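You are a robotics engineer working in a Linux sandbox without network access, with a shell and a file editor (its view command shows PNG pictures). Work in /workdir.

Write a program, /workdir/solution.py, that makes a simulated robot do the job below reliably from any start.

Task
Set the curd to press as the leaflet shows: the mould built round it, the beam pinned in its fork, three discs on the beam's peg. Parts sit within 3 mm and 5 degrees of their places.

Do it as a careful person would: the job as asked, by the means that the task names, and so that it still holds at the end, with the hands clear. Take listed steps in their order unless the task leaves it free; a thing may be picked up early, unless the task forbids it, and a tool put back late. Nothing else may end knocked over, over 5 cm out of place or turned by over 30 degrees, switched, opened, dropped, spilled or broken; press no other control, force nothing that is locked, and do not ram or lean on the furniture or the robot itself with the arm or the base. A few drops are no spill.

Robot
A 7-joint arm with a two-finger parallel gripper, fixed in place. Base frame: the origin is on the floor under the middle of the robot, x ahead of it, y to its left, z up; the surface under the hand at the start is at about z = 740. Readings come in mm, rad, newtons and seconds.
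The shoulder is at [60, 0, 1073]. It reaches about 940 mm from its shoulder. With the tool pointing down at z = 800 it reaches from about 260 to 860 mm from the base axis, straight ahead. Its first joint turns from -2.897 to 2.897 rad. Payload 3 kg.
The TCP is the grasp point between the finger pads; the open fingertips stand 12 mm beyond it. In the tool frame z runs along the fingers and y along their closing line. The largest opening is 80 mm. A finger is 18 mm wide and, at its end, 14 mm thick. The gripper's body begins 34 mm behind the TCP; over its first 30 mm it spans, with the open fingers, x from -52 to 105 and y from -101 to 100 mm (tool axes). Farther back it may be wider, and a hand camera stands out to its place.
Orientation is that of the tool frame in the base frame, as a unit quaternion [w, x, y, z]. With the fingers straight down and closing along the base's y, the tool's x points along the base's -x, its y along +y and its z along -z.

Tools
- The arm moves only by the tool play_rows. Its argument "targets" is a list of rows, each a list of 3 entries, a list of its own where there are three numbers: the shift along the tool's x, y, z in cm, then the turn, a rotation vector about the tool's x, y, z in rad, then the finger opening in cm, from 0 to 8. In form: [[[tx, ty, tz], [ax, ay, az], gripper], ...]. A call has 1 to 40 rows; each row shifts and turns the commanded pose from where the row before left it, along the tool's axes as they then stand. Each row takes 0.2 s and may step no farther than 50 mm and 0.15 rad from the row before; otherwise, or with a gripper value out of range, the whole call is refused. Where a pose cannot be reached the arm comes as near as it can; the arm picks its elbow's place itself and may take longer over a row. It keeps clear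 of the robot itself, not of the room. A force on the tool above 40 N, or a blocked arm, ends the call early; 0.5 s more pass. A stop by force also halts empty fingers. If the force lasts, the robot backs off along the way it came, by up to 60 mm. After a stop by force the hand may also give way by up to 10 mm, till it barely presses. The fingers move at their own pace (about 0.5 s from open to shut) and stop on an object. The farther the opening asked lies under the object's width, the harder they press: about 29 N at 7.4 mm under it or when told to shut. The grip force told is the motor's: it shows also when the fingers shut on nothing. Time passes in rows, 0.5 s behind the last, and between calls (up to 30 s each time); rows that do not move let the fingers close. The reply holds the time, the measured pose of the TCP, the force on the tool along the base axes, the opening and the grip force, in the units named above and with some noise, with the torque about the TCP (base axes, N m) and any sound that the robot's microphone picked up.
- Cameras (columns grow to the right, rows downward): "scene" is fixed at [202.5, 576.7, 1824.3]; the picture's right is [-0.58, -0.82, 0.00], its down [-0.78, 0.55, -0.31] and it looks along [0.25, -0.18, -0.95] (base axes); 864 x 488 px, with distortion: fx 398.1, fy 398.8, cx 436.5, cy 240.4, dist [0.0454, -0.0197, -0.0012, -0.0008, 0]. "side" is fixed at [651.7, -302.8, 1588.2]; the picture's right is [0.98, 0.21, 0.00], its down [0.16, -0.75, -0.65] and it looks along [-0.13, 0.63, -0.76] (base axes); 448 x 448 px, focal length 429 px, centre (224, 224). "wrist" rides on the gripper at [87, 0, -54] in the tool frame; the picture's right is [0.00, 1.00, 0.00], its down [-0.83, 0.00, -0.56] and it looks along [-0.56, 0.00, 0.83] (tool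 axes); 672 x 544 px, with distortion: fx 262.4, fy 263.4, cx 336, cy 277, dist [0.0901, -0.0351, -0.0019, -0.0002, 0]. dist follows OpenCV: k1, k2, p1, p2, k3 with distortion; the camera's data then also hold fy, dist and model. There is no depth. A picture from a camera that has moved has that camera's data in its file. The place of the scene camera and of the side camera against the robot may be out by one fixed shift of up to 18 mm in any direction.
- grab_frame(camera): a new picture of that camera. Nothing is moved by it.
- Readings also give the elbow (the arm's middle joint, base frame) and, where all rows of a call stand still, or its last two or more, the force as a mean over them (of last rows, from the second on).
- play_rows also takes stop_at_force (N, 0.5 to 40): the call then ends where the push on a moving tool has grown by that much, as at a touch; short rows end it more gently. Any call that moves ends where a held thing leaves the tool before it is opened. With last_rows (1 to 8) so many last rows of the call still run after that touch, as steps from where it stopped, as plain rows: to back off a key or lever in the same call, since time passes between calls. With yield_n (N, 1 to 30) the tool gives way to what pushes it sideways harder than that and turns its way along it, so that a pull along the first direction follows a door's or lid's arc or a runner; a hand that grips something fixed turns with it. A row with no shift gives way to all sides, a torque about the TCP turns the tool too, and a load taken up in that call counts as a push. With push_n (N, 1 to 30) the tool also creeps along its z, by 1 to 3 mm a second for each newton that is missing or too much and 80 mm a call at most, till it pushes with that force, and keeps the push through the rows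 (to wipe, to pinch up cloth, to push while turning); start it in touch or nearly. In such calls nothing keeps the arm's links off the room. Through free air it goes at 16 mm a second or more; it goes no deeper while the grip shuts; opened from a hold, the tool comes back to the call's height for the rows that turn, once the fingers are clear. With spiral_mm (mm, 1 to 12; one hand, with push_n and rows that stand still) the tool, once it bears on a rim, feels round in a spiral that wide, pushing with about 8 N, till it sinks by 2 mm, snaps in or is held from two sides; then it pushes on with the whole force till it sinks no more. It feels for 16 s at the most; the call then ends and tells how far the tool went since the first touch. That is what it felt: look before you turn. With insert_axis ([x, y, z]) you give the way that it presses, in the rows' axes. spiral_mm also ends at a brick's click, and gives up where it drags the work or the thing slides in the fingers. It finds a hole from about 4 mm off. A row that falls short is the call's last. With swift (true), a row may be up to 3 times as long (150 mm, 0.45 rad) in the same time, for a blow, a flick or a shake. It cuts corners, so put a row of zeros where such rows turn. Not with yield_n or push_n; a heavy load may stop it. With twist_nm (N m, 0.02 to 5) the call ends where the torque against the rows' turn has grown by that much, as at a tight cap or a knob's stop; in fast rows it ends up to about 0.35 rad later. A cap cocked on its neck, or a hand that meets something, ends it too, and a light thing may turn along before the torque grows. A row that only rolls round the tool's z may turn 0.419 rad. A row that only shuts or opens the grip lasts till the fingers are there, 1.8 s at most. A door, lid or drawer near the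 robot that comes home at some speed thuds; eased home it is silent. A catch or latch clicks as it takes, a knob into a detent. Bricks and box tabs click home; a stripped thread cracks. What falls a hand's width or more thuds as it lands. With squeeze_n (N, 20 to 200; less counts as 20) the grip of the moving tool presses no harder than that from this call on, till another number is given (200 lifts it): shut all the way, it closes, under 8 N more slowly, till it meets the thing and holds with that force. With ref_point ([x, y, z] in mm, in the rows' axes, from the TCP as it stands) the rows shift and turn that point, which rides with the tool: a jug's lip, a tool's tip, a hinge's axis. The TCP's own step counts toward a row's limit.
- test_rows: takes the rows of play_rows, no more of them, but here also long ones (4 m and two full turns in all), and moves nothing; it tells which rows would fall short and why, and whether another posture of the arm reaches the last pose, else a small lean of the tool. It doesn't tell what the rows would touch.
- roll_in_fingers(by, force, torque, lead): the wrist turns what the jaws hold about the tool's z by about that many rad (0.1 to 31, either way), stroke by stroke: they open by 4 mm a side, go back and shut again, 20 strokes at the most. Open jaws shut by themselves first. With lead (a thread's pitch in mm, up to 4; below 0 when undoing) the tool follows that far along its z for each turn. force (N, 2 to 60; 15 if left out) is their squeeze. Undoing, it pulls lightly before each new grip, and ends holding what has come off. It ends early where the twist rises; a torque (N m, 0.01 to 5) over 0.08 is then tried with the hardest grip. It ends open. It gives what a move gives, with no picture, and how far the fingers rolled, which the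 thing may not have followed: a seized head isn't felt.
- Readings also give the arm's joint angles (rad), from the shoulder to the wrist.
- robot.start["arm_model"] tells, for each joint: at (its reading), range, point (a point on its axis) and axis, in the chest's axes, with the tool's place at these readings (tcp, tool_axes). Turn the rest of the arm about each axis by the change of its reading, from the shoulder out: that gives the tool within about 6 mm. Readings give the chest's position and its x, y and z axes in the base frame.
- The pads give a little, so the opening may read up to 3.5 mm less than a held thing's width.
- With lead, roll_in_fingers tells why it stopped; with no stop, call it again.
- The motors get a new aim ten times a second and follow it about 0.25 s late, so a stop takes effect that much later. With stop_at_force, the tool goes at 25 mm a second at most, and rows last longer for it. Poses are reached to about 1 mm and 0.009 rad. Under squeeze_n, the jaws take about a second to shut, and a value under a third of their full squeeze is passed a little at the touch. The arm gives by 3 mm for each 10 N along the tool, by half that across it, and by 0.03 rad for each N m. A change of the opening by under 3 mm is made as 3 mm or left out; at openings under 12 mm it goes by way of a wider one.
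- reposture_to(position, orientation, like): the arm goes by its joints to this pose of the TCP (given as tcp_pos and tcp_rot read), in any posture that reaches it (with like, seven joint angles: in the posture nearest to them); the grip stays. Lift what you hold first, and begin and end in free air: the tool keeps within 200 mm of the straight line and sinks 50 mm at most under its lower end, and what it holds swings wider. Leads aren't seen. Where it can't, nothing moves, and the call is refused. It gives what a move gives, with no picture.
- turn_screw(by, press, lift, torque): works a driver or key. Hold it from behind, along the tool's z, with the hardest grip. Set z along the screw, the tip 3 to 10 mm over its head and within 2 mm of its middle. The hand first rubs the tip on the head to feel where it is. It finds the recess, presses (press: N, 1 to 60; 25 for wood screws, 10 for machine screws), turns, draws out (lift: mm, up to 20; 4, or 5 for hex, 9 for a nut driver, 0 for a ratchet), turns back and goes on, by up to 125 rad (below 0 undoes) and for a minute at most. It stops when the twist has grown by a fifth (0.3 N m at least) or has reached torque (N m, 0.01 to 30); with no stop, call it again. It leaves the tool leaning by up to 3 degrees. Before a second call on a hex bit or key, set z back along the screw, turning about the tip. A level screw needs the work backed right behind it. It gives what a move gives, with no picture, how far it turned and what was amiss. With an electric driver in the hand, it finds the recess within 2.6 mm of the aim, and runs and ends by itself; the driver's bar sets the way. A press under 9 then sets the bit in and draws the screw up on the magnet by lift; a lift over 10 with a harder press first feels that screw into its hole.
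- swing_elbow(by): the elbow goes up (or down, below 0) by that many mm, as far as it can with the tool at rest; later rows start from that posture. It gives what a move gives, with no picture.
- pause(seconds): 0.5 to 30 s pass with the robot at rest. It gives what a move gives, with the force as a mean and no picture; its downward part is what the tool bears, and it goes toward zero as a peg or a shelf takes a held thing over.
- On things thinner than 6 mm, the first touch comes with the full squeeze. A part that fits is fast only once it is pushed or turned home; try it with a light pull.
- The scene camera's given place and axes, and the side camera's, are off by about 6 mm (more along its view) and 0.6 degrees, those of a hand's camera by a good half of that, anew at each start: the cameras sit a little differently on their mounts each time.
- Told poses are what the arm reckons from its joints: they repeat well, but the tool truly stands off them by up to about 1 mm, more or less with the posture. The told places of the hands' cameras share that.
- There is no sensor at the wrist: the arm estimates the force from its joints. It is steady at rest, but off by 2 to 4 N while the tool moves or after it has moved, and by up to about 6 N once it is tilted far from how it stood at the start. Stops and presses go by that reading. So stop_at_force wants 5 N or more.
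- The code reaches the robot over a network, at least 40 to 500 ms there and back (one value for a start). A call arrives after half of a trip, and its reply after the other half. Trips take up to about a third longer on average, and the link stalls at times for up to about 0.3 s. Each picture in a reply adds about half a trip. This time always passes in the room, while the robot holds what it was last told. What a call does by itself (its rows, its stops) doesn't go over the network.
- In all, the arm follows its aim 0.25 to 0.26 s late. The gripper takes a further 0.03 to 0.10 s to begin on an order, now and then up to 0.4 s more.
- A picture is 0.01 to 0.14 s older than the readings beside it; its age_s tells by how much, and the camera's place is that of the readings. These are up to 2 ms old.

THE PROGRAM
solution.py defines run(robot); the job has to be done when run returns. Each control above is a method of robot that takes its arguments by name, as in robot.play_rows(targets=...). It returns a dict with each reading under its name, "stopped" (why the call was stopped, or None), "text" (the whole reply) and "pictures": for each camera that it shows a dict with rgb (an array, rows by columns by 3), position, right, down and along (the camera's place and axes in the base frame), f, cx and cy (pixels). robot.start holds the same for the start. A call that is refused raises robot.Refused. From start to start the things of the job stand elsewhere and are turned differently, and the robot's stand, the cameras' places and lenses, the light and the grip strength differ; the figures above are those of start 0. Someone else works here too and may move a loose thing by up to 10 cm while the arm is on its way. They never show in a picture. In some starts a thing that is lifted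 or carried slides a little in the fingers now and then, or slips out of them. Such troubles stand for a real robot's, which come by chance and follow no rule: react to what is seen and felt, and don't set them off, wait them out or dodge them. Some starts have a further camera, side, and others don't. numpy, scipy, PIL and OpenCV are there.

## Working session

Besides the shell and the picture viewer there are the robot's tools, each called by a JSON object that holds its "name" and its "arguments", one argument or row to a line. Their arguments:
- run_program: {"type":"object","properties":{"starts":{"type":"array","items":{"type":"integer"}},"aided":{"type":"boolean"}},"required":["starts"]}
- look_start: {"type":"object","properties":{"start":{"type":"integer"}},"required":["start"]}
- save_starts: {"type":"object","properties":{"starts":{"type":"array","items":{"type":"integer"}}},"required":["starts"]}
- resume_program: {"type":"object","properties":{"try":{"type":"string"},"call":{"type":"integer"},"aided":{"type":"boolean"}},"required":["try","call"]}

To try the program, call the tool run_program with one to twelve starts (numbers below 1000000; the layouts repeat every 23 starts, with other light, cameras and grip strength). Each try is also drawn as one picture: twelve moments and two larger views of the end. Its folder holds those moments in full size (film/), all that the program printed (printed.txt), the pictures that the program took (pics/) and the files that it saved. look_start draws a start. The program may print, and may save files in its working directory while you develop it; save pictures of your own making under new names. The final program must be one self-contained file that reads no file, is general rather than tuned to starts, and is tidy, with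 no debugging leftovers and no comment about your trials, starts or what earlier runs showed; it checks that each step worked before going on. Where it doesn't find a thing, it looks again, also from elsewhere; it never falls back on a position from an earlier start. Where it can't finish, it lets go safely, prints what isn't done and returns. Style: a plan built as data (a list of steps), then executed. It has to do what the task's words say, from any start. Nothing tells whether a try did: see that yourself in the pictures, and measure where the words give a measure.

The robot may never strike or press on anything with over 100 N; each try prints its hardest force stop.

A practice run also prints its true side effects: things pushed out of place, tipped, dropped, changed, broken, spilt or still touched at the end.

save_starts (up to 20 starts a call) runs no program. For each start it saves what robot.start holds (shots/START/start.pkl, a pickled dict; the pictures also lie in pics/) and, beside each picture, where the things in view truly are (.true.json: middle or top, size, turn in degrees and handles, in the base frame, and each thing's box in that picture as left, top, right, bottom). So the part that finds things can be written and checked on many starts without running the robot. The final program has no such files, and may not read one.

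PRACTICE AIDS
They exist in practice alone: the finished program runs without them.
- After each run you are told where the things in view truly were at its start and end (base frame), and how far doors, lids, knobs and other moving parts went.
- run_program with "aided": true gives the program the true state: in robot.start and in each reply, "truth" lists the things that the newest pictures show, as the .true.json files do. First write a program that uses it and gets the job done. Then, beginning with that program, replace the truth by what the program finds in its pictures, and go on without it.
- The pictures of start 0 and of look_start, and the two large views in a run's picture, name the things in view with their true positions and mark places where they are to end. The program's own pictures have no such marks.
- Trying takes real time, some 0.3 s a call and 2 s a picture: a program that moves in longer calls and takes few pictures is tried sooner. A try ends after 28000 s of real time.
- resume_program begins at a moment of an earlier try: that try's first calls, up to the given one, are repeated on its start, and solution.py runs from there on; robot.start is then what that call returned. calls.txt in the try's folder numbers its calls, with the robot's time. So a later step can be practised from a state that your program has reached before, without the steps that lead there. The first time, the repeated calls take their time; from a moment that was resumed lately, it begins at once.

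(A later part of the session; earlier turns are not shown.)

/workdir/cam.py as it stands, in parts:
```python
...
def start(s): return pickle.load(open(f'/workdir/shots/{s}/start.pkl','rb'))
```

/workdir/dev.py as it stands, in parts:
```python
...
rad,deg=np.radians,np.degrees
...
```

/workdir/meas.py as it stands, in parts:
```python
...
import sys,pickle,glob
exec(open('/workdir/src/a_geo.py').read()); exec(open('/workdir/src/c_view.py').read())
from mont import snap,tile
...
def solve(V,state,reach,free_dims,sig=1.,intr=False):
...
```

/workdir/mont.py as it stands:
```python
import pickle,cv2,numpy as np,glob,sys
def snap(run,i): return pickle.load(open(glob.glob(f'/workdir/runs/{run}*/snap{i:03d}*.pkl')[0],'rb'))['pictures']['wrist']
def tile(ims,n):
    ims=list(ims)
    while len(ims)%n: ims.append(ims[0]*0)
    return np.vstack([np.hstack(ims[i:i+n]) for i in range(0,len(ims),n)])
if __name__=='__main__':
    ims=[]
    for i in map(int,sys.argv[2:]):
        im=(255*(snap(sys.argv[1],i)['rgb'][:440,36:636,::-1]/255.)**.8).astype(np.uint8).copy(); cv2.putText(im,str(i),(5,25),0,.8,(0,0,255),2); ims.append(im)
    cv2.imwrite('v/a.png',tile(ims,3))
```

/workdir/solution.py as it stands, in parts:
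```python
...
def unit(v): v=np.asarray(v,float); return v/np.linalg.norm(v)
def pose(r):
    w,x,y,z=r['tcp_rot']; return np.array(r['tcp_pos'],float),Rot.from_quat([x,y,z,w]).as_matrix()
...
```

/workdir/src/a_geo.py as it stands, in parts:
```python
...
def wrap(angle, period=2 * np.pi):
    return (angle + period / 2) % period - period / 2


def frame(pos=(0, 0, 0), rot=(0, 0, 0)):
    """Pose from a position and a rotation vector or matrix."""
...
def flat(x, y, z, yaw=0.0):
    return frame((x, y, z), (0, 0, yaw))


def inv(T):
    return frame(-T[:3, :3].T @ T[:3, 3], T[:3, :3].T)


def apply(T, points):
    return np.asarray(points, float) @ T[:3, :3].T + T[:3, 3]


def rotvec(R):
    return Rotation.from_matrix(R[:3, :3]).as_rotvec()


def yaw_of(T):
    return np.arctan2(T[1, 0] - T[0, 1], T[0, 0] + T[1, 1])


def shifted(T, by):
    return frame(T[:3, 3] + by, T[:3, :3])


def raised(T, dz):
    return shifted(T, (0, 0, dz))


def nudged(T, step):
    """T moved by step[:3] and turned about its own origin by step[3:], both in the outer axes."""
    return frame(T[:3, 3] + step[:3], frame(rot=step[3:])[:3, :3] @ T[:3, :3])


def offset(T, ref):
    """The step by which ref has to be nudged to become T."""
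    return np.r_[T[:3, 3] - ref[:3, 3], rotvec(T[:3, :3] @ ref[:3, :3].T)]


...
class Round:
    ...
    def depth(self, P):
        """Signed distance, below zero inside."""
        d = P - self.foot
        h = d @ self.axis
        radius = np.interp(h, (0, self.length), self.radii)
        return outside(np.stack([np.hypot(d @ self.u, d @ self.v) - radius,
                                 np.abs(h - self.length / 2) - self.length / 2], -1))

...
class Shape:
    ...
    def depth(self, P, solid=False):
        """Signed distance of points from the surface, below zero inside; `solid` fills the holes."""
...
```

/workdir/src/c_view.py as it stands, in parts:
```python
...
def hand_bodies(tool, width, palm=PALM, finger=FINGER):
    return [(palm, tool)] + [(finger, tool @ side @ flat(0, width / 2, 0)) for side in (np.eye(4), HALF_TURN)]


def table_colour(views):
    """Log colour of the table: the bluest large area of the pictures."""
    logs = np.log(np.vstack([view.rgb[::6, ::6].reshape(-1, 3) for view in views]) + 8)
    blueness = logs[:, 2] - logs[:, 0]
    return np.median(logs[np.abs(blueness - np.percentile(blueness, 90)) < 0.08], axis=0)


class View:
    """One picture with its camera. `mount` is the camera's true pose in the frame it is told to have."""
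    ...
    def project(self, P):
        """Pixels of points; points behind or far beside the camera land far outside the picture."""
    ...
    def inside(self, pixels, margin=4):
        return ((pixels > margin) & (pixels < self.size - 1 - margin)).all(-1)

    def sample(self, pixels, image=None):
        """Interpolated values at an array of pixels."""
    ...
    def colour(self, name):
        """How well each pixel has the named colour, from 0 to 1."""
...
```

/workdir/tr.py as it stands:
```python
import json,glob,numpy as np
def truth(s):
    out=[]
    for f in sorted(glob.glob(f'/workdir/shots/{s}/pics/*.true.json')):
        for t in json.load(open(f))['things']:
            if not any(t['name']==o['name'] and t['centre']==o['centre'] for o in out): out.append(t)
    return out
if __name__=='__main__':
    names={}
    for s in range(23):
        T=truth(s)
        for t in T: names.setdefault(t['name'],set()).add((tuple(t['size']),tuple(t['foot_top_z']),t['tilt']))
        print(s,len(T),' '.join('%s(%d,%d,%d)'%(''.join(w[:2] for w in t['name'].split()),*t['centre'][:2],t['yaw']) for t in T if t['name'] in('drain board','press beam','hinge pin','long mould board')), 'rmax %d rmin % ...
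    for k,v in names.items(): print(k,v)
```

View /workdir/v/a.png

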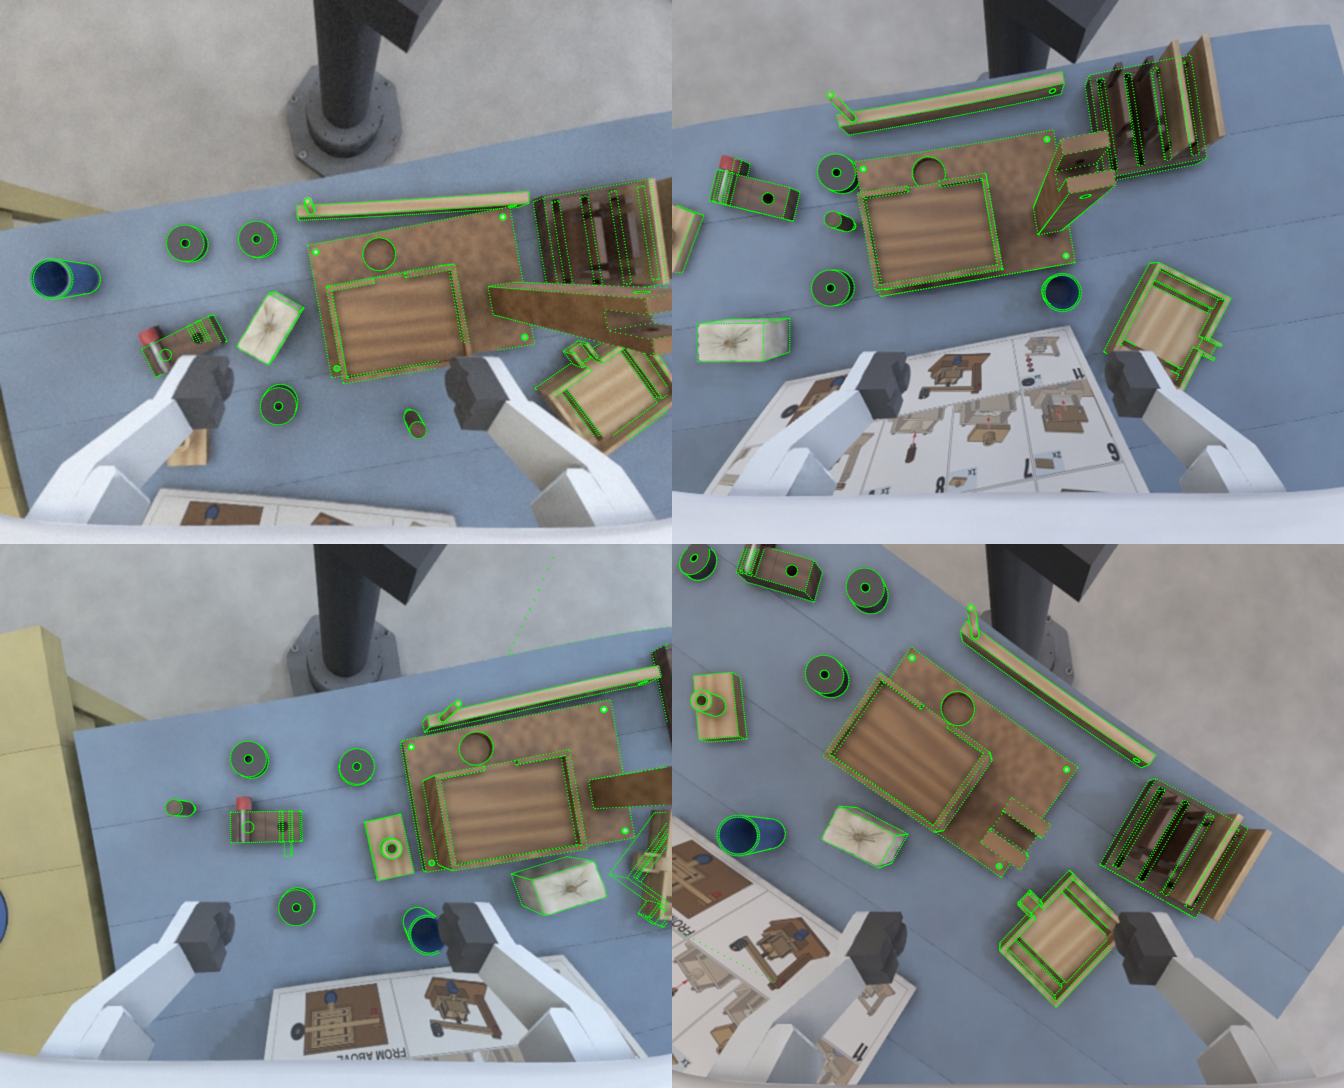

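View /workdir/start0/pics/000_scene.png

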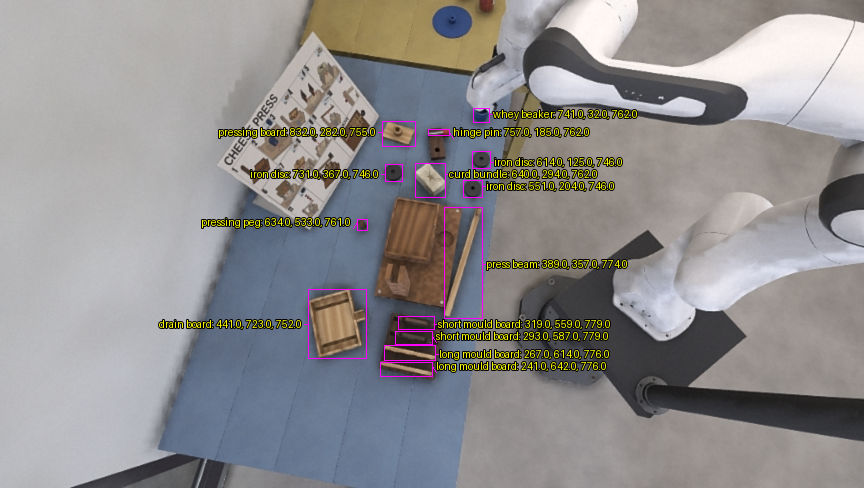

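```bash
cd /workdir; export OMP_NUM_THREADS=1 OPENBLAS_NUM_THREADS=1; cat > /tmp/q.py <<'E'
import sys; sys.path.insert(0,'/workdir')
from dev import *
s=pickle.load(open('shots/0/start.pkl','rb'))
print({k:v for k,v in s.items() if k not in('pictures','text')})
for i in range(23):
    s=pickle.load(open(f'shots/{i}/start.pkl','rb')); T=truth(i)
    az=[deg(np.arctan2(t['centre'][1],t['centre'][0]-60)) for t in T]; r=[np.hypot(t['centre'][1],t['centre'][0]-60) for t in T]
    p=s['tcp_pos']; print(i,p,s['tcp_rot'],'az0 %.0f'%deg(np.arctan2(p[1],p[0]-60)),'az %.0f..%.0f r %.0f..%.0f'%(min(az),max(az),min(r),max(r)),s['chest position'],s['arm_model']['joints'][0]['point'] if 'joints' in s['arm_model'] else '',list(s['pictures']))
E
python3 /tmp/q.py
```

```text
{'stopped': None, 't': 0.0, 'tcp_pos': [529.0, 176.4, 1177.4], 'tcp_rot': [0.0, -0.001, 1.0, 0.0], 'force': [0.0, 0.0, 0.0], 'moment': [0.0, 0.0, 0.0], 'grip_width': 80.0, 'grasp_force': 0.2, 'joint angles': [0.344, -0.192, 0.014, 2.012, 0.002, 1.321, 0.358], 'elbow': [79.0, 7.9, 1398.8], 'chest position': [-0.2, -0.1, 1073.0], 'chest axes': [[1.0, 0.0, 0.0], [0.0, 1.0, 0.0], [0.0, 0.0, 1.0]], 'arm_model': {'at': [0.3447, -0.19268, 0.01414, 2.01219, 0.00227, 1.32174, 0.35709], 'range': [[-2.86234, 2.86234], [-1.72788, 1.72788], [-2.86234, 2.86234], [0.10472, 3.03687], [-2.86234, 2.86234], [-0.57596, 3.12414], [-3.64774, 2.07694]], 'point': [[60.0, 0.0, 0.0], [60.0, 0.0, 0.0], [3.1, -20.4, 310.2], [78.9, 8.0, 325.9], [446.4, 145.7, 311.4], [446.4, 145.7, 311.4], [528.9, 176.5, 204.4]], 'axis': [[0.0, 0.0, 1.0], [-0.3379, 0.9412, 0.0], [-0.1802, -0.0647, 0.9815], [-0.3509, 0.9364, -0.0027], [0.9078, 0.3395, -0.2462], [-0.3504, 0.9366, -0.0006], [0.0004, -0.0005, -1.0]], 'slides': [False, False, False, False, False, False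, False], 'tcp': [528.9, 176.4, 104.4], 'tool_axes': [[-1.0, -0.0009, -0.0004], [-0.0009, 1.0, -0.0005], [0.0004, -0.0005, -1.0]]}}
0 [529.0, 176.4, 1177.4] [0.0, -0.001, 1.0, 0.0] az0 21 az 3..74 r 485..822 [-0.2, -0.1, 1073.0]  ['scene', 'wrist', 'side']
1 [458.7, -28.5, 1171.1] [0.0, 0.0, 1.0, 0.0] az0 -4 az -18..73 r 331..751 [0.0, 0.1, 1073.0]  ['scene', 'wrist', 'side']
2 [387.6, 136.0, 1116.9] [0.0, 0.0, 1.0, 0.0] az0 23 az 14..93 r 491..802 [-0.1, -0.1, 1073.0]  ['scene', 'wrist', 'side']
3 [404.2, 138.1, 1087.2] [-0.001, -0.001, 1.0, -0.001] az0 22 az -42..59 r 317..732 [-0.1, -0.0, 1073.1]  ['scene', 'wrist', 'side']
4 [421.8, 230.5, 1098.2] [0.0, 0.0, 1.0, 0.0] az0 33 az 11..90 r 414..801 [0.1, 0.0, 1073.1]  ['scene', 'wrist', 'side']
5 [400.1, 385.0, 1155.1] [0.0, -0.001, 1.0, 0.0] az0 49 az 13..79 r 521..861 [-0.0, 0.1, 1072.8]  ['scene', 'wrist', 'side']
6 [397.2, 103.5, 1139.8] [-0.001, 0.001, 1.0, 0.001] az0 17 az 10..85 r 474..867 [0.1, 0.1, 1073.1]  ['scene', 'wrist', 'side']
7 [-2.4, 403.6, 1087.9] [0.0, 0.0, 1.0, 0.0] az0 99 az 10..85 r 488..838 [0.2, 0.2, 1073.1]  ['scene', 'wrist', 'side']
8 [74.9, 453.3, 1158.7] [-0.001, 0.002, 1.0, 0.0] az0 88 az 6..86 r 404..861 [-0.1, 0.0, 1073.0]  ['scene', 'wrist', 'side']
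9 [333.9, 173.6, 1102.0] [0.001, 0.001, 1.0, 0.0] az0 32 az -9..74 r 375..797 [0.1, -0.0, 1072.8]  ['scene', 'wrist', 'side']
10 [200.6, 396.8, 1113.8] [0.0, 0.0, 1.0, 0.0] az0 70 az 16..88 r 523..887 [-0.0, -0.0, 1073.1]  ['scene', 'wrist', 'side']
11 [279.4, 480.3, 1155.1] [0.001, -0.001, 1.0, -0.001] az0 65 az 8..89 r 463..820 [-0.0, 0.1, 1073.1]  ['scene', 'wrist', 'side']
12 [373.2, 310.1, 1134.8] [0.0, 0.0, 1.0, 0.0] az0 45 az 8..93 r 445..815 [-0.1, -0.0, 1073.2]  ['scene', 'wrist', 'side']
13 [493.5, 191.8, 1076.6] [0.0, 0.0, 1.0, 0.0] az0 24 az -4..84 r 363..769 [-0.0, -0.2, 1073.1]  ['scene', 'wrist', 'side']
14 [387.7, 78.9, 1159.7] [-0.001, -0.002, 1.0, 0.001] az0 14 az 4..77 r 458..819 [0.1, 0.0, 1072.9]  ['scene', 'wrist', 'side']
15 [426.0, 282.9, 1097.8] [0.0, 0.0, 1.0, 0.0] az0 38 az -33..62 r 252..759 [-0.0, 0.0, 1073.0]  ['scene', 'wrist', 'side']
16 [237.2, 459.3, 1125.4] [0.0, 0.0, 1.0, 0.0] az0 69 az 6..81 r 472..817 [-0.0, 0.0, 1073.1]  ['scene', 'wrist', 'side']
17 [386.2, 70.2, 1169.5] [0.001, -0.001, 1.0, -0.001] az0 12 az -19..66 r 277..837 [0.0, 0.1, 1073.0]  ['scene', 'wrist', 'side']
18 [29.4, 529.9, 1104.8] [0.0, 0.0, 1.0, 0.0] az0 93 az 9..86 r 478..815 [-0.0, 0.0, 1073.1]  ['scene', 'wrist', 'side']
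19 [523.7, 6.4, 1140.2] [0.0, 0.0, 1.0, 0.0] az0 1 az -38..55 r 332..818 [0.0, 0.2, 1072.8]  ['scene', 'wrist', 'side']
20 [383.6, 49.0, 1123.7] [0.0, 0.0, 1.0, 0.0] az0 9 az 8..87 r 472..830 [0.0, -0.0, 1073.1]  ['scene', 'wrist', 'side']
21 [313.7, 463.9, 1121.4] [0.0, 0.001, 1.0, 0.0] az0 61 az 16..94 r 535..842 [0.1, 0.1, 1073.1]  ['scene', 'wrist', 'side']
22 [414.8, 251.8, 1079.7] [0.0, 0.0, 1.0, 0.0] az0 35 az 14..80 r 445..874 [0.3, 0.0, 1072.9]  ['scene', 'wrist', 'side']
```

```bash
cd /workdir; cat > src/e_arm.py <<'E'
# ---------------------------------------------------------------- the arm

DOWN = frame(rot=np.diag([-1.0, 1, -1]))
UP = np.array([0, 0, 1.0])
MAX_ROWS = 40


class Trouble(Exception):
    """Something did not go as planned; the text says what."""


class Linkage:
    """The arm's geometry: which poses it reaches with ease, and where its links are then."""

    def __init__(self, start):
        model = start["arm_model"]
        chest = frame(start["chest position"], np.array(start["chest axes"], float).T)
        self.rest, self.range = np.array(model["at"]), np.array(model["range"])
        self.points, self.axes = apply(chest, model["point"]), unit(model["axis"]) @ chest[:3, :3].T
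        self.tool = chest @ frame(model["tcp"], Rotation.from_matrix(np.array(model["tool_axes"]).T).as_matrix())
        self.shoulder = self.points[1]

    def polar(self, point):
        """Radius and bearing of a point about the first joint."""
        x, y = (point - self.shoulder)[:2]
        return np.hypot(x, y), np.arctan2(y, x)

    def split(self, tool):
        """Radius, bearing, height, heading and lean of a tool pose. The heading is the one the wrist can take."""
        radius, bearing = self.polar(tool[:3, 3])
        middle = bearing - self.range[6].mean()
        heading = middle + wrap(yaw_of(tool @ DOWN) - middle)
        return np.r_[radius, bearing, tool[2, 3], heading, rotvec(flat(0, 0, 0, -heading) @ tool @ DOWN)]

    def join(self, values):
        radius, bearing, z, heading = values[:4]
        x, y = self.shoulder[:2] + radius * np.array([np.cos(bearing), np.sin(bearing)])
        return flat(x, y, z, heading) @ frame(rot=values[4:]) @ DOWN

    def forward(self, angles):
        """A point on each joint's axis, the axes, and the tool's pose."""
        T, points, axes = np.eye(4), [], []
        for point, axis, turn in zip(self.points, self.axes, angles - self.rest):
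            points.append(apply(T, point))
            axes.append(T[:3, :3] @ axis)
            R = cv2.Rodrigues(axis * turn)[0]
            T = T @ frame(point - R @ point, R)
        return np.array(points), np.array(axes), T @ self.tool

    def posture(self, tool):
        """Joint angles with the elbow up that reach the pose, or None."""
        _, bearing, _, heading = self.split(tool)[:4]
        angles = np.array([bearing, 0.4, 0, 1.7, 0, 1.1, bearing - heading])
        moving = np.arange(7) != 2
        for _ in range(14):
            points, axes, now = self.forward(angles)
            miss = np.r_[(tool - now)[:3, 3] / 300, cv2.Rodrigues(tool[:3, :3] @ now[:3, :3].T)[0].ravel()]
            if np.abs(miss).max() < 0.003:
                return angles
            J = np.c_[np.cross(axes, now[:3, 3] - points) / 300, axes].T * moving
            step = J.T @ np.linalg.solve(J @ J.T + 1e-3 * np.eye(6), miss)
            angles = np.clip(angles + step / max(1, np.abs(step).max() / 0.7), *self.range.T)
        return None

    def strain(self, angles):
        """0 for an easy posture, growing to 1 at a joint's limit or with the arm stretched out."""
        room = np.minimum(angles - self.range[:, 0], self.range[:, 1] - angles).min()
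        stretch = np.linalg.norm(self.forward(angles)[0][5] - self.shoulder)
        return max(0, 1 - room / 0.4, (stretch - 660) / 55, (270 - stretch) / 85)

    def links(self, angles):
        """Centres and radii of balls that cover the wrist and the forearm."""
        points, axes, tool = self.forward(angles)
        elbow, wrist = points[3], points[5]
        balls = [(apply(tool, (0, 0, -z)), 54) for z in (130, 170, 210, 250)]
        balls += [(wrist, 62), (wrist + 60 * axes[5], 58), (0.75 * wrist + 0.25 * elbow + 45 * axes[5], 68)]
        balls += [(wrist + share * (elbow - wrist), 70) for share in (0.4, 0.6, 0.8)]
        return np.array([ball[0] for ball in balls]), np.array([ball[1] for ball in balls])

    def swing(self, a, b, pace=35.0):
        """Poses from a to b, in an arc about the first joint, about `pace` mm apart."""
        a, b = self.split(a), self.split(b)
        d = np.abs(b - a)
        length = np.linalg.norm([d[0], d[1] * max(a[0], b[0]), d[2]])
        count = int(max(length / pace, (d[3] + np.linalg.norm(d[4:])) * 300 / pace)) + 1
        return [self.join(a + (b - a) * (i + 1) / count) for i in range(count)]


def straight(a, b, pace):
    """Poses on the line from a to b, at most `pace` mm apart."""
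    step = offset(b, a)
    count = int(max(np.linalg.norm(step[:3]) / pace, np.linalg.norm(step[3:]) / min(0.1, pace / 100))) + 1
    return [nudged(a, step * (i + 1) / count) for i in range(count)]


class Arm:
    """Moves the tool. Every move starts from the pose last measured."""

    def __init__(self, robot):
        self.robot, self.linkage = robot, Linkage(robot.start)
        self.opening = min(robot.start["grip_width"], 80.0)
        self.read(robot.start)

    def read(self, reply):
        w, x, y, z = reply["tcp_rot"]
        self.tool = frame(reply["tcp_pos"], Rotation.from_quat([x, y, z, w]).as_matrix())
        self.width, self.force = reply["grip_width"], np.array(reply["force"], float)
        self.squeeze, self.stopped = reply["grasp_force"], reply["stopped"]

    def rows(self, poses):
        steps = [inv(a) @ b for a, b in zip([self.tool] + poses, poses)]
        return [[(step[:3, 3] / 10).tolist(), rotvec(step).tolist(), self.opening / 10] for step in steps]

    def play(self, poses, **options):
        """Go through the poses; tells why the arm stopped early, if it did."""
        rows = self.rows(poses)
        for i in range(0, len(rows), MAX_ROWS):
            self.read(self.robot.play_rows(targets=rows[i:i + MAX_ROWS], **options))
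            if self.stopped:
                break
        return self.stopped

    def follow(self, poses):
        """Go through free air."""
        if self.play(poses + poses[-1:]):
            raise Trouble(f"the arm stopped on its way ({self.stopped})")

    def move(self, target, pace=20.0, within=1.0):
        """Go straight to a pose through free air, and close in on it."""
        for _ in range(3):
            self.follow(straight(self.tool, target, pace))
            miss = offset(self.tool, target)
            if np.linalg.norm(miss[:3]) < within and np.linalg.norm(miss[3:]) < 0.008 * within:
                return
        if np.linalg.norm(miss[:3]) > 4 * within + 2:
            raise Trouble("the arm does not reach its aim")

    def feel(self, target, pace=1.5, force=6.0):
        """Go straight toward a pose; tells whether a touch ended the move."""
        return bool(self.play(straight(self.tool, target, pace), stop_at_force=force))

    def grip(self, opening, **options):
        self.opening = float(np.clip(opening, 0, 80))
        self.play([self.tool] * 3, **options)

    def can_follow(self, poses):
        return not self.robot.test_rows(targets=self.rows(poses)).get("would fall short")


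E
cat > build.sh <<'E'
#!/bin/sh
cd /workdir; cat src/[a-h]_*.py $@ > solution.py; python3 -c "import ast;ast.parse(open('solution.py').read())" && wc -l solution.py
E
chmod +x build.sh
cat > /tmp/q.py <<'E'
import sys; sys.path.insert(0,'/workdir')
from dev import *
s=pickle.load(open('shots/0/start.pkl','rb'))
L=Linkage(s)
t0=time.time()
for r in (250,280,400,600,760,800,860,900):
    out=[]
    for p in (-45,-20,0,20,45):
        T=flat(60+r,0,770,0)@DOWN@frame(rot=(0,rad(p),0)); q=L.posture(T)
        out.append('  -  ' if q is None else '%.2f '%L.strain(q))
    print(r,out)
print(time.time()-t0)
print((flat(0,0,0,0)@DOWN@frame(rot=(0,.5,0)))[:3,2])
T=flat(500,300,900,2.9)@DOWN@frame(rot=(0,.7,0)); print(L.split(T),np.abs(L.join(L.split(T))-T).max(),L.posture(T))
import glob
r=pickle.load(open('runs/010_start0/snap002.pkl','rb')); print({k:v for k,v in r['pictures']['wrist'].items() if k!='rgb'}); print([k for k in r])
E
export OMP_NUM_THREADS=1 OPENBLAS_NUM_THREADS=1; python3 /tmp/q.py; cat runs/009_start15/printed.txt | cut -c1-400 | head -20
```

```text
250 ['  -  ', '  -  ', '  -  ', '0.71 ', '0.00 ']
280 ['  -  ', '  -  ', '0.98 ', '0.49 ', '0.00 ']
400 ['  -  ', '0.71 ', '0.12 ', '0.00 ', '0.00 ']
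600 ['  -  ', '0.00 ', '0.00 ', '0.00 ', '0.55 ']
760 ['0.42 ', '0.00 ', '0.34 ', '  -  ', '  -  ']
800 ['0.15 ', '0.02 ', '1.06 ', '  -  ', '  -  ']
860 ['0.49 ', '1.08 ', '  -  ', '  -  ', '  -  ']
900 ['  -  ', '  -  ', '  -  ', '  -  ', '  -  ']
0.049093008041381836
[-0.47942554  0.         -0.87758256]
[532.76265823   0.5983625  900.           2.9          0.           0.7         -0.        ] 1.1102230246251565e-16 [ 0.65269963  0.18221662  0.          2.38938326 -1.4262523   0.5322764  -0.97696495]
{'position': array([ 526.8,  326.9, 1141.3]), 'right': array([-0.5699,  0.8218,  0.0039]), 'down': array([ 0.8218,  0.5699, -0.0004]), 'along': array([-0.0025,  0.0029, -1.    ]), 'f': 262.4, 'cx': 336.0, 'cy': 277.0, 'fy': 263.4, 'dist': array([ 0.0901, -0.0351, -0.0019, -0.0002,  0.    ]), 'model': 'radial', 'age_s': 0.021}
['stopped', 'text', 'taken', 'truth', 'pictures']
dead [-0.4 -0.9 -0.9] [2. 2. 2.] [-0.3, 0.1, -0.6] 1.8 -0.2
dead [-0.3 -0.1 -0.2] [-5.  4.  3.] [0.5, 1.2, -0.6] 4.2 -0.45
dead [-0.7 -0.1 -0.9] [ 1. -6.  3.] [-0.8, 1.3, 0.2] 6.6 -0.66
dead [-0.1  0.7 -1. ] [-4. -2.  6.] [0.2, 1.4, 0.6] 9.4 -0.64
dead [ 0.1  0.1 -2.3] [ 0.  0. -6.] [1.9, -1.2, -0.6] 15.4 -0.3
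after pause [ 0.1  0.2 -2.3]
down [-0.3  0.1 -2.5] [0. 0. 2.] [0.1, 0.0, 0.3] 18.8 -0.3
corr [-0.5  0.3 -2.8] [0. 0. 4.] [0.2, 0.1, 0.6] 19.6 -0.3
   goal err [-0.2  0.2 -0.3] [0. 0. 2.]
corr [-0.3 -0.5 -2.1] [0. 0. 6.] [0.3, 0.6, 0.6] 20.3 -0.3
   goal err [ 0.2 -0.8  0.7] [0. 0. 2.]
corr [-0.4 -0.5 -2.3] [0. 0. 0.] [-0.4, 0.8, 0.3] 21.1 -0.3
   goal err [-0.1  0.  -0.2] [ 0.  0. -6.]
corr [-0.5 -0.6 -2.4] [0. 0. 2.] [-0.4, 0.9, -0.2] 21.9 -0.29
   goal err [-0.1 -0.1 -0.1] [0. 0. 2.]
[0, 0, -5] [-0.4 -0.2 -2.7] [0. 0. 2.] [-0.8, 0.7, -0.1] 23.1 -0.29
   moved [ 0.1  0.4 -5.3] goal err [ 0.   0.3 -0.4]
[0, 0, -5] [-0.6 -0.2 -2.3] [0. 2. 2.] [-0.9, 0.4, -0.1] 24.3 -0.29
   moved [-0.2  0.  -4.6] goal err [-0.2  0.3  0. ]
[0, 0, -10] [-0.1 -0.1 -2.5] [0. 2. 2.] [0.0, 0.3, -1.0] 25.9 -0.29
```

```bash
cd /workdir; cat > /tmp/q.py <<'E'
import sys; sys.path.insert(0,'/workdir')
from dev import *
for i in range(23):
    s=pickle.load(open(f'shots/{i}/start.pkl','rb')); T=truth(i); L=Linkage(s)
    az=[deg(np.arctan2(t['centre'][1],t['centre'][0]-60)) for t in T]
    v=View(s['pictures']['scene']); v.table=table_colour([v])
    b=np.radians(np.arange(-150,151,2)); r=np.arange(250,860,20)
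    P=np.stack([60+np.outer(np.cos(b),r),np.outer(np.sin(b),r),np.full((len(b),len(r)),740)],-1)
    px=v.project(P); m=(v.sample(px,v.colour('table'))>.5)&v.inside(px)
    on=b[m.sum(1)>2]
    print(i,'parts %.0f..%.0f'%(min(az),max(az)),'table %.0f..%.0f'%(deg(on.min()),deg(on.max())),len(on)*2, np.exp(v.table).round())
E
export OMP_NUM_THREADS=1 OPENBLAS_NUM_THREADS=1; python3 /tmp/q.py
```

```text
0 parts 3..74 table -4..96 102 [110. 125. 147.]
1 parts -18..73 table -22..98 122 [101. 119. 144.]
2 parts 14..93 table 4..106 104 [103. 118. 144.]
3 parts -42..59 table -54..72 128 [100. 119. 145.]
4 parts 11..90 table 2..106 106 [112. 126. 145.]
5 parts 13..79 table 0..96 92 [118. 136. 158.]
6 parts 10..85 table -2..102 106 [106. 127. 155.]
7 parts 10..85 table -2..102 106 [109. 133. 160.]
8 parts 6..86 table -4..106 112 [109. 124. 139.]
9 parts -9..74 table -18..100 118 [104. 124. 152.]
10 parts 16..88 table 6..98 90 [113. 135. 162.]
11 parts 8..89 table -2..100 104 [105. 125. 153.]
12 parts 8..93 table -2..108 112 [109. 136. 174.]
13 parts -4..84 table -14..106 122 [ 98. 108. 122.]
14 parts 4..77 table -6..98 106 [101. 124. 155.]
15 parts -33..62 table -56..76 134 [123. 144. 169.]
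16 parts 6..81 table -6..86 94 [106. 124. 147.]
17 parts -19..66 table -42..76 120 [112. 129. 149.]
18 parts 9..86 table 0..100 102 [ 99. 115. 132.]
19 parts -38..55 table -48..70 120 [122. 143. 169.]
20 parts 8..87 table -2..102 106 [100. 118. 137.]
21 parts 16..94 table 4..104 98 [108. 121. 140.]
22 parts 14..80 table -6..100 108 [103. 123. 147.]
```

```bash
cd /workdir; ls src; python3 - <<'E'
import re
p='src/a_geo.py'; s=open(p).read()
if 'class Group' not in s:
    s=s.rstrip('\n')+'''


class Group:
    """Several shapes that keep their places to each other, in the frame `pose`."""

    def __init__(self, bodies, pose):
        self.parts = [(shape, inv(pose) @ T) for shape, T in bodies]

    def edges(self, eye):
        found = []
        for i, (shape, T) in enumerate(self.parts):
            P, tangents, line, convex = shape.edges(apply(inv(T), eye))
            found.append((apply(T, P), tangents @ T[:3, :3].T, line + 2000 * i, convex))
        return [np.concatenate(part) for part in zip(*found)]

    def hit(self, eye, rays, shrink=0.0):
        return np.min([shape.hit(apply(inv(T), eye), rays @ T[:3, :3], shrink) for shape, T in self.parts], 0)


def gap(shape, pose, other, other_pose, far=30.0):
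    """The least distance between two shapes, below zero if they overlap; at most `far`."""
    T = inv(other_pose) @ pose
    if np.linalg.norm(apply(T, shape.centre) - other.centre) > shape.radius + other.radius + far:
        return far
    least = far
    for a, b, into in ((shape, other, T), (other, shape, inv(T))):
        P = apply(into, a.points)
        P = P[((P > b.bounds[0] - least) & (P < b.bounds[1] + least)).all(1)]
        least = min(least, b.depth(P, solid=True).min(initial=far))
    return least


'''
    open(p,'w').write(s)
E
cat > src/f_plan.py <<'E'
# ---------------------------------------------------------------- grips and routes

X, Y = np.eye(3)[:2]
LEANS = np.radians([0, 12, -12, 24, -24, 35, -35, 45, -45])
# The room that the fingers, the gripper's body and the arm's links need at least, and would like to have (mm).
NEED, WISH = np.array([0.8, 3.0, 5.0]), np.array([3.0, 12.0, 35.0])
CARRY_ROOM = 18.0


class Grip:
    """The tool's pose in a part's frame, the width between the pads, and how little we like it."""

    def __init__(self, pose, width, cost):
        self.pose, self.width, self.cost = pose, width, cost


def pinches(width, closing, tips, cost=0.0, way=-UP, leans=LEANS):
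    """Grips that close along `closing`, with the fingertips coming along `way` as far as one of `tips`."""
    grips = []
    for rank, tip in enumerate(tips):
        for side in (1, -1):
            axes = frame(rot=np.array([np.cross(side * closing, way), side * closing, way]).T)
            for lean in leans:
                tcp = np.array(tip) - way * (12 * np.cos(lean) + 9.5 * abs(np.sin(lean)))
                grips.append(Grip(shifted(axes @ frame(rot=lean * Y), tcp), width,
                                  cost + 0.15 * rank + (2.0 if lean < 0 else 1.5) * lean ** 2))
    return grips


def along(axis, places, z):
    return [place * axis + z * UP for place in places]


GRIPS = {
    BEAKER: pinches(51, Y, [(0, 0, 26)]),
    DRAIN: (pinches(6, Y, [(x, 52, 13.4) for x in (0, 15, -15)])
            + pinches(6, X, [(x, -2, 13.4) for x in (72, -72)], 0.8)
            + pinches(6, Y, [(x, -52, 13.4) for x in (24, -24)], 1.0)),
    SHORT: pinches(8, Y, along(X, (0, 10, -10, 18, -18, 25, -25, 32, -32), 47)),
    LONG: pinches(8, Y, along(X, (0, 14, -14, 28, -28), 46.5)),
    CURD: pinches(50, Y, along(X, (0, 8, -8), 14)),
    LID: [grip for turn in np.radians([0, 90, 30, -30, 60, -60])
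          for grip in pinches(28, flat(0, 0, 0, turn)[:3, 0], [(0, 0, 17.5)])],
    PEG: pinches(21.6, Y, [(0, 0, 22)]),
    BEAM: pinches(16, Y, along(X, (8, -12, 28, -35, 50), 3)),
    PIN: pinches(18.8, X, along(Y, (-11.5, -14), -8)),
    DISC: pinches(51.8, Y, [(0, 0, 2)]),
}


def alike(kind, pose):
    """The poses in which a thing looks and works the same."""
    count = 18 if kind.round else kind.symmetry
    return [pose @ flat(0, 0, 0, 2 * np.pi * i / count) for i in range(count)]


def room_for(shape, pose, bodies):
    """How far a shape is from the table and from the bodies."""
    return min([apply(pose, shape.points)[:, 2].min() - TABLE_Z] + [gap(shape, pose, *body) for body in bodies])


class Planner:
    """Finds poses and ways that the arm can take without touching anything."""

    def __init__(self, linkage):
        self.linkage = linkage

    def rooms(self, tool, opening, bodies):
        """The posture for a pose, and the room that fingers, gripper and links have there."""
        angles = self.linkage.posture(tool)
        if angles is None:
            return None, np.full(3, -1.0)
        palm, *fingers = (room_for(shape, T, bodies) for shape, T in hand_bodies(tool, opening))
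        centres, radii = self.linkage.links(angles)
        links = np.min([centres[:, 2] - TABLE_Z] + [shape.depth(apply(inv(T), centres), solid=True)
                                                    for shape, T in bodies], 0)
        return angles, np.array([min(fingers), palm, (links - radii).min()])

    def cost(self, tool, opening, bodies, above=90.0):
        """How awkward it is to come down to a pose from above; inf if it cannot be done."""
        angles, rooms = self.rooms(tool, opening, bodies)
        higher = None if (rooms < NEED).any() else self.linkage.posture(raised(tool, above))
        if higher is None:
            return np.inf
        strain = max(self.linkage.strain(angles), self.linkage.strain(higher))
        _, bearing, _, heading = self.linkage.split(tool)[:4]
        tight = np.clip((WISH - rooms) / (WISH - NEED), 0, 1)
        return np.inf if strain > 0.95 else 2 * strain ** 2 + 2 * (tight ** 2).sum() + 0.04 * (heading - bearing) ** 2

    def transfer(self, kind, grips, source, goal, bodies, play, run_up=np.zeros(3)):
        """The best (cost, grip, pose at the source, pose at the goal) for taking a part from one to the other."""
        best = (np.inf, None, None, None)
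        for grip in sorted(grips, key=lambda grip: grip.cost):
            if grip.cost >= best[0]:
                break
            opening, ends = grip.width + 2 * play, []
            for pose, shifts in ((source, [np.zeros(3)]), (goal, [np.zeros(3), run_up][:1 + run_up.any()])):
                around = bodies + [(kind.shape, pose)]
                ends.append(min(((max(self.cost(shifted(T @ grip.pose, by), opening, around) for by in shifts), T)
                                 for T in alike(kind, pose)), key=lambda pair: pair[0]))
                if grip.cost + ends[0][0] >= best[0]:
                    break
            else:
                if grip.cost + ends[0][0] + ends[1][0] < best[0]:
                    best = (grip.cost + ends[0][0] + ends[1][0], grip, ends[0][1], ends[1][1])
        return best

    def free(self, tool, opening, bodies, load=None):
        """Whether the tool, with the (shape, pose in the tool's frame) it carries, can pass through this pose."""
        if load and room_for(load[0], tool @ load[1], bodies) < CARRY_ROOM:
            return False
        angles, rooms = self.rooms(tool, opening, bodies)
        return rooms.min() >= CARRY_ROOM and self.linkage.strain(angles) < 1

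    def route(self, start, end, opening, bodies, load=None):
        """Poses that lead up, across at the lowest height that is free, and down to the end."""
        for detour in (False, True):
            for z in np.arange(max(start[2, 3], end[2, 3]), TABLE_Z + 500, 20.0):
                stops = [raised(T, z - T[2, 3]) for T in (start, end)]
                if detour:
                    stops[1:1] = [self.linkage.join(np.r_[520, self.linkage.split(T)[1:]]) for T in stops]
                across = [T for a, b in zip(stops, stops[1:]) for T in self.linkage.swing(a, b)]
                if all(self.free(T, opening, bodies, load) for T in across[::3] + across[1::3] + across[2::3]):
                    return straight(start, stops[0], 25) + stops[:1] + across + stops[-1:] + straight(stops[-1], end, 25)
        raise Trouble("there is no free way for the arm")


E
cat > /tmp/sv.py <<'E'
def camera_at(place, heading, tilt):
    return flat(*place, heading) @ DOWN @ frame(rot=(np.radians(34.2) - tilt) * Y) @ frame(-CAMERA[:3, 3])
def run(robot):
    import pickle
    arm=Arm(robot); L=arm.linkage
    v=View(robot.start['pictures']['scene']); v.table=table_colour([v])
    b=np.radians(np.arange(-150,151,2)); r=np.arange(250,860,20)
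    P=np.stack([60+np.outer(np.cos(b),r),np.outer(np.sin(b),r),np.full((len(b),len(r)),740)],-1)
    px=v.project(P); on=b[((v.sample(px,v.colour('table'))>.5)&v.inside(px)).sum(1)>2]
    B=np.linspace(on.min()+.2,on.max()-.2,5)
    if L.polar(arm.tool[:3,3])[1]>B[2]: B=B[::-1]
    stops=[(a,520,1140,0,.3) for a in B]+[(a,620,1140,np.pi/2,0) for a in B[::-1]]
    for i,(a,r,z,h,t) in enumerate(stops):
        T=camera_at((60+r*np.cos(a),r*np.sin(a),z),a+h,t)
        arm.follow(L.swing(arm.tool,T)+[T])
        pickle.dump(robot.grab_frame(camera='wrist'),open('snap%03d.pkl'%i,'wb'))
        print(i,np.round(offset(arm.tool,T)[:3],1),end=' ') if np.linalg.norm(offset(arm.tool,T)[:3])>5 else 0
E
./build.sh /tmp/sv.py; cat > /tmp/q.py <<'E'
import sys; sys.path.insert(0,'/workdir')
from dev import *
exec(open('/tmp/sv.py').read())
L=Linkage(pickle.load(open('shots/0/start.pkl','rb')))
for r,z,h,t in((520,1140,0,.3),(620,1140,np.pi/2,0)):
    T=camera_at((60+r,0,z),h,t); q=L.posture(T); print(T[:3,3],(T@CAMERA)[:3,2:].T,q,L.strain(q))
E
python3 /tmp/q.py
```

```text
a_geo.py
b_parts.py
c_view.py
d_find.py
e_arm.py
957 solution.py
[ 647.3952847     0.         1062.90995135] [[   0.29621169    0.           -0.95512232]
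 [ 580.            0.         1140.        ]] [0.00025861 0.31386745 0.         1.62607434 0.00017757 1.49837956 0.00018678] 0
[ 680.           41.60350756 1046.43639512] [[   0.            0.00072389   -0.99999974]
 [ 680.            0.         1140.        ]] [ 0.22803808  0.32064133  0.          1.73824915 -0.60590207  1.29140929 -1.1085601 ] 0
```

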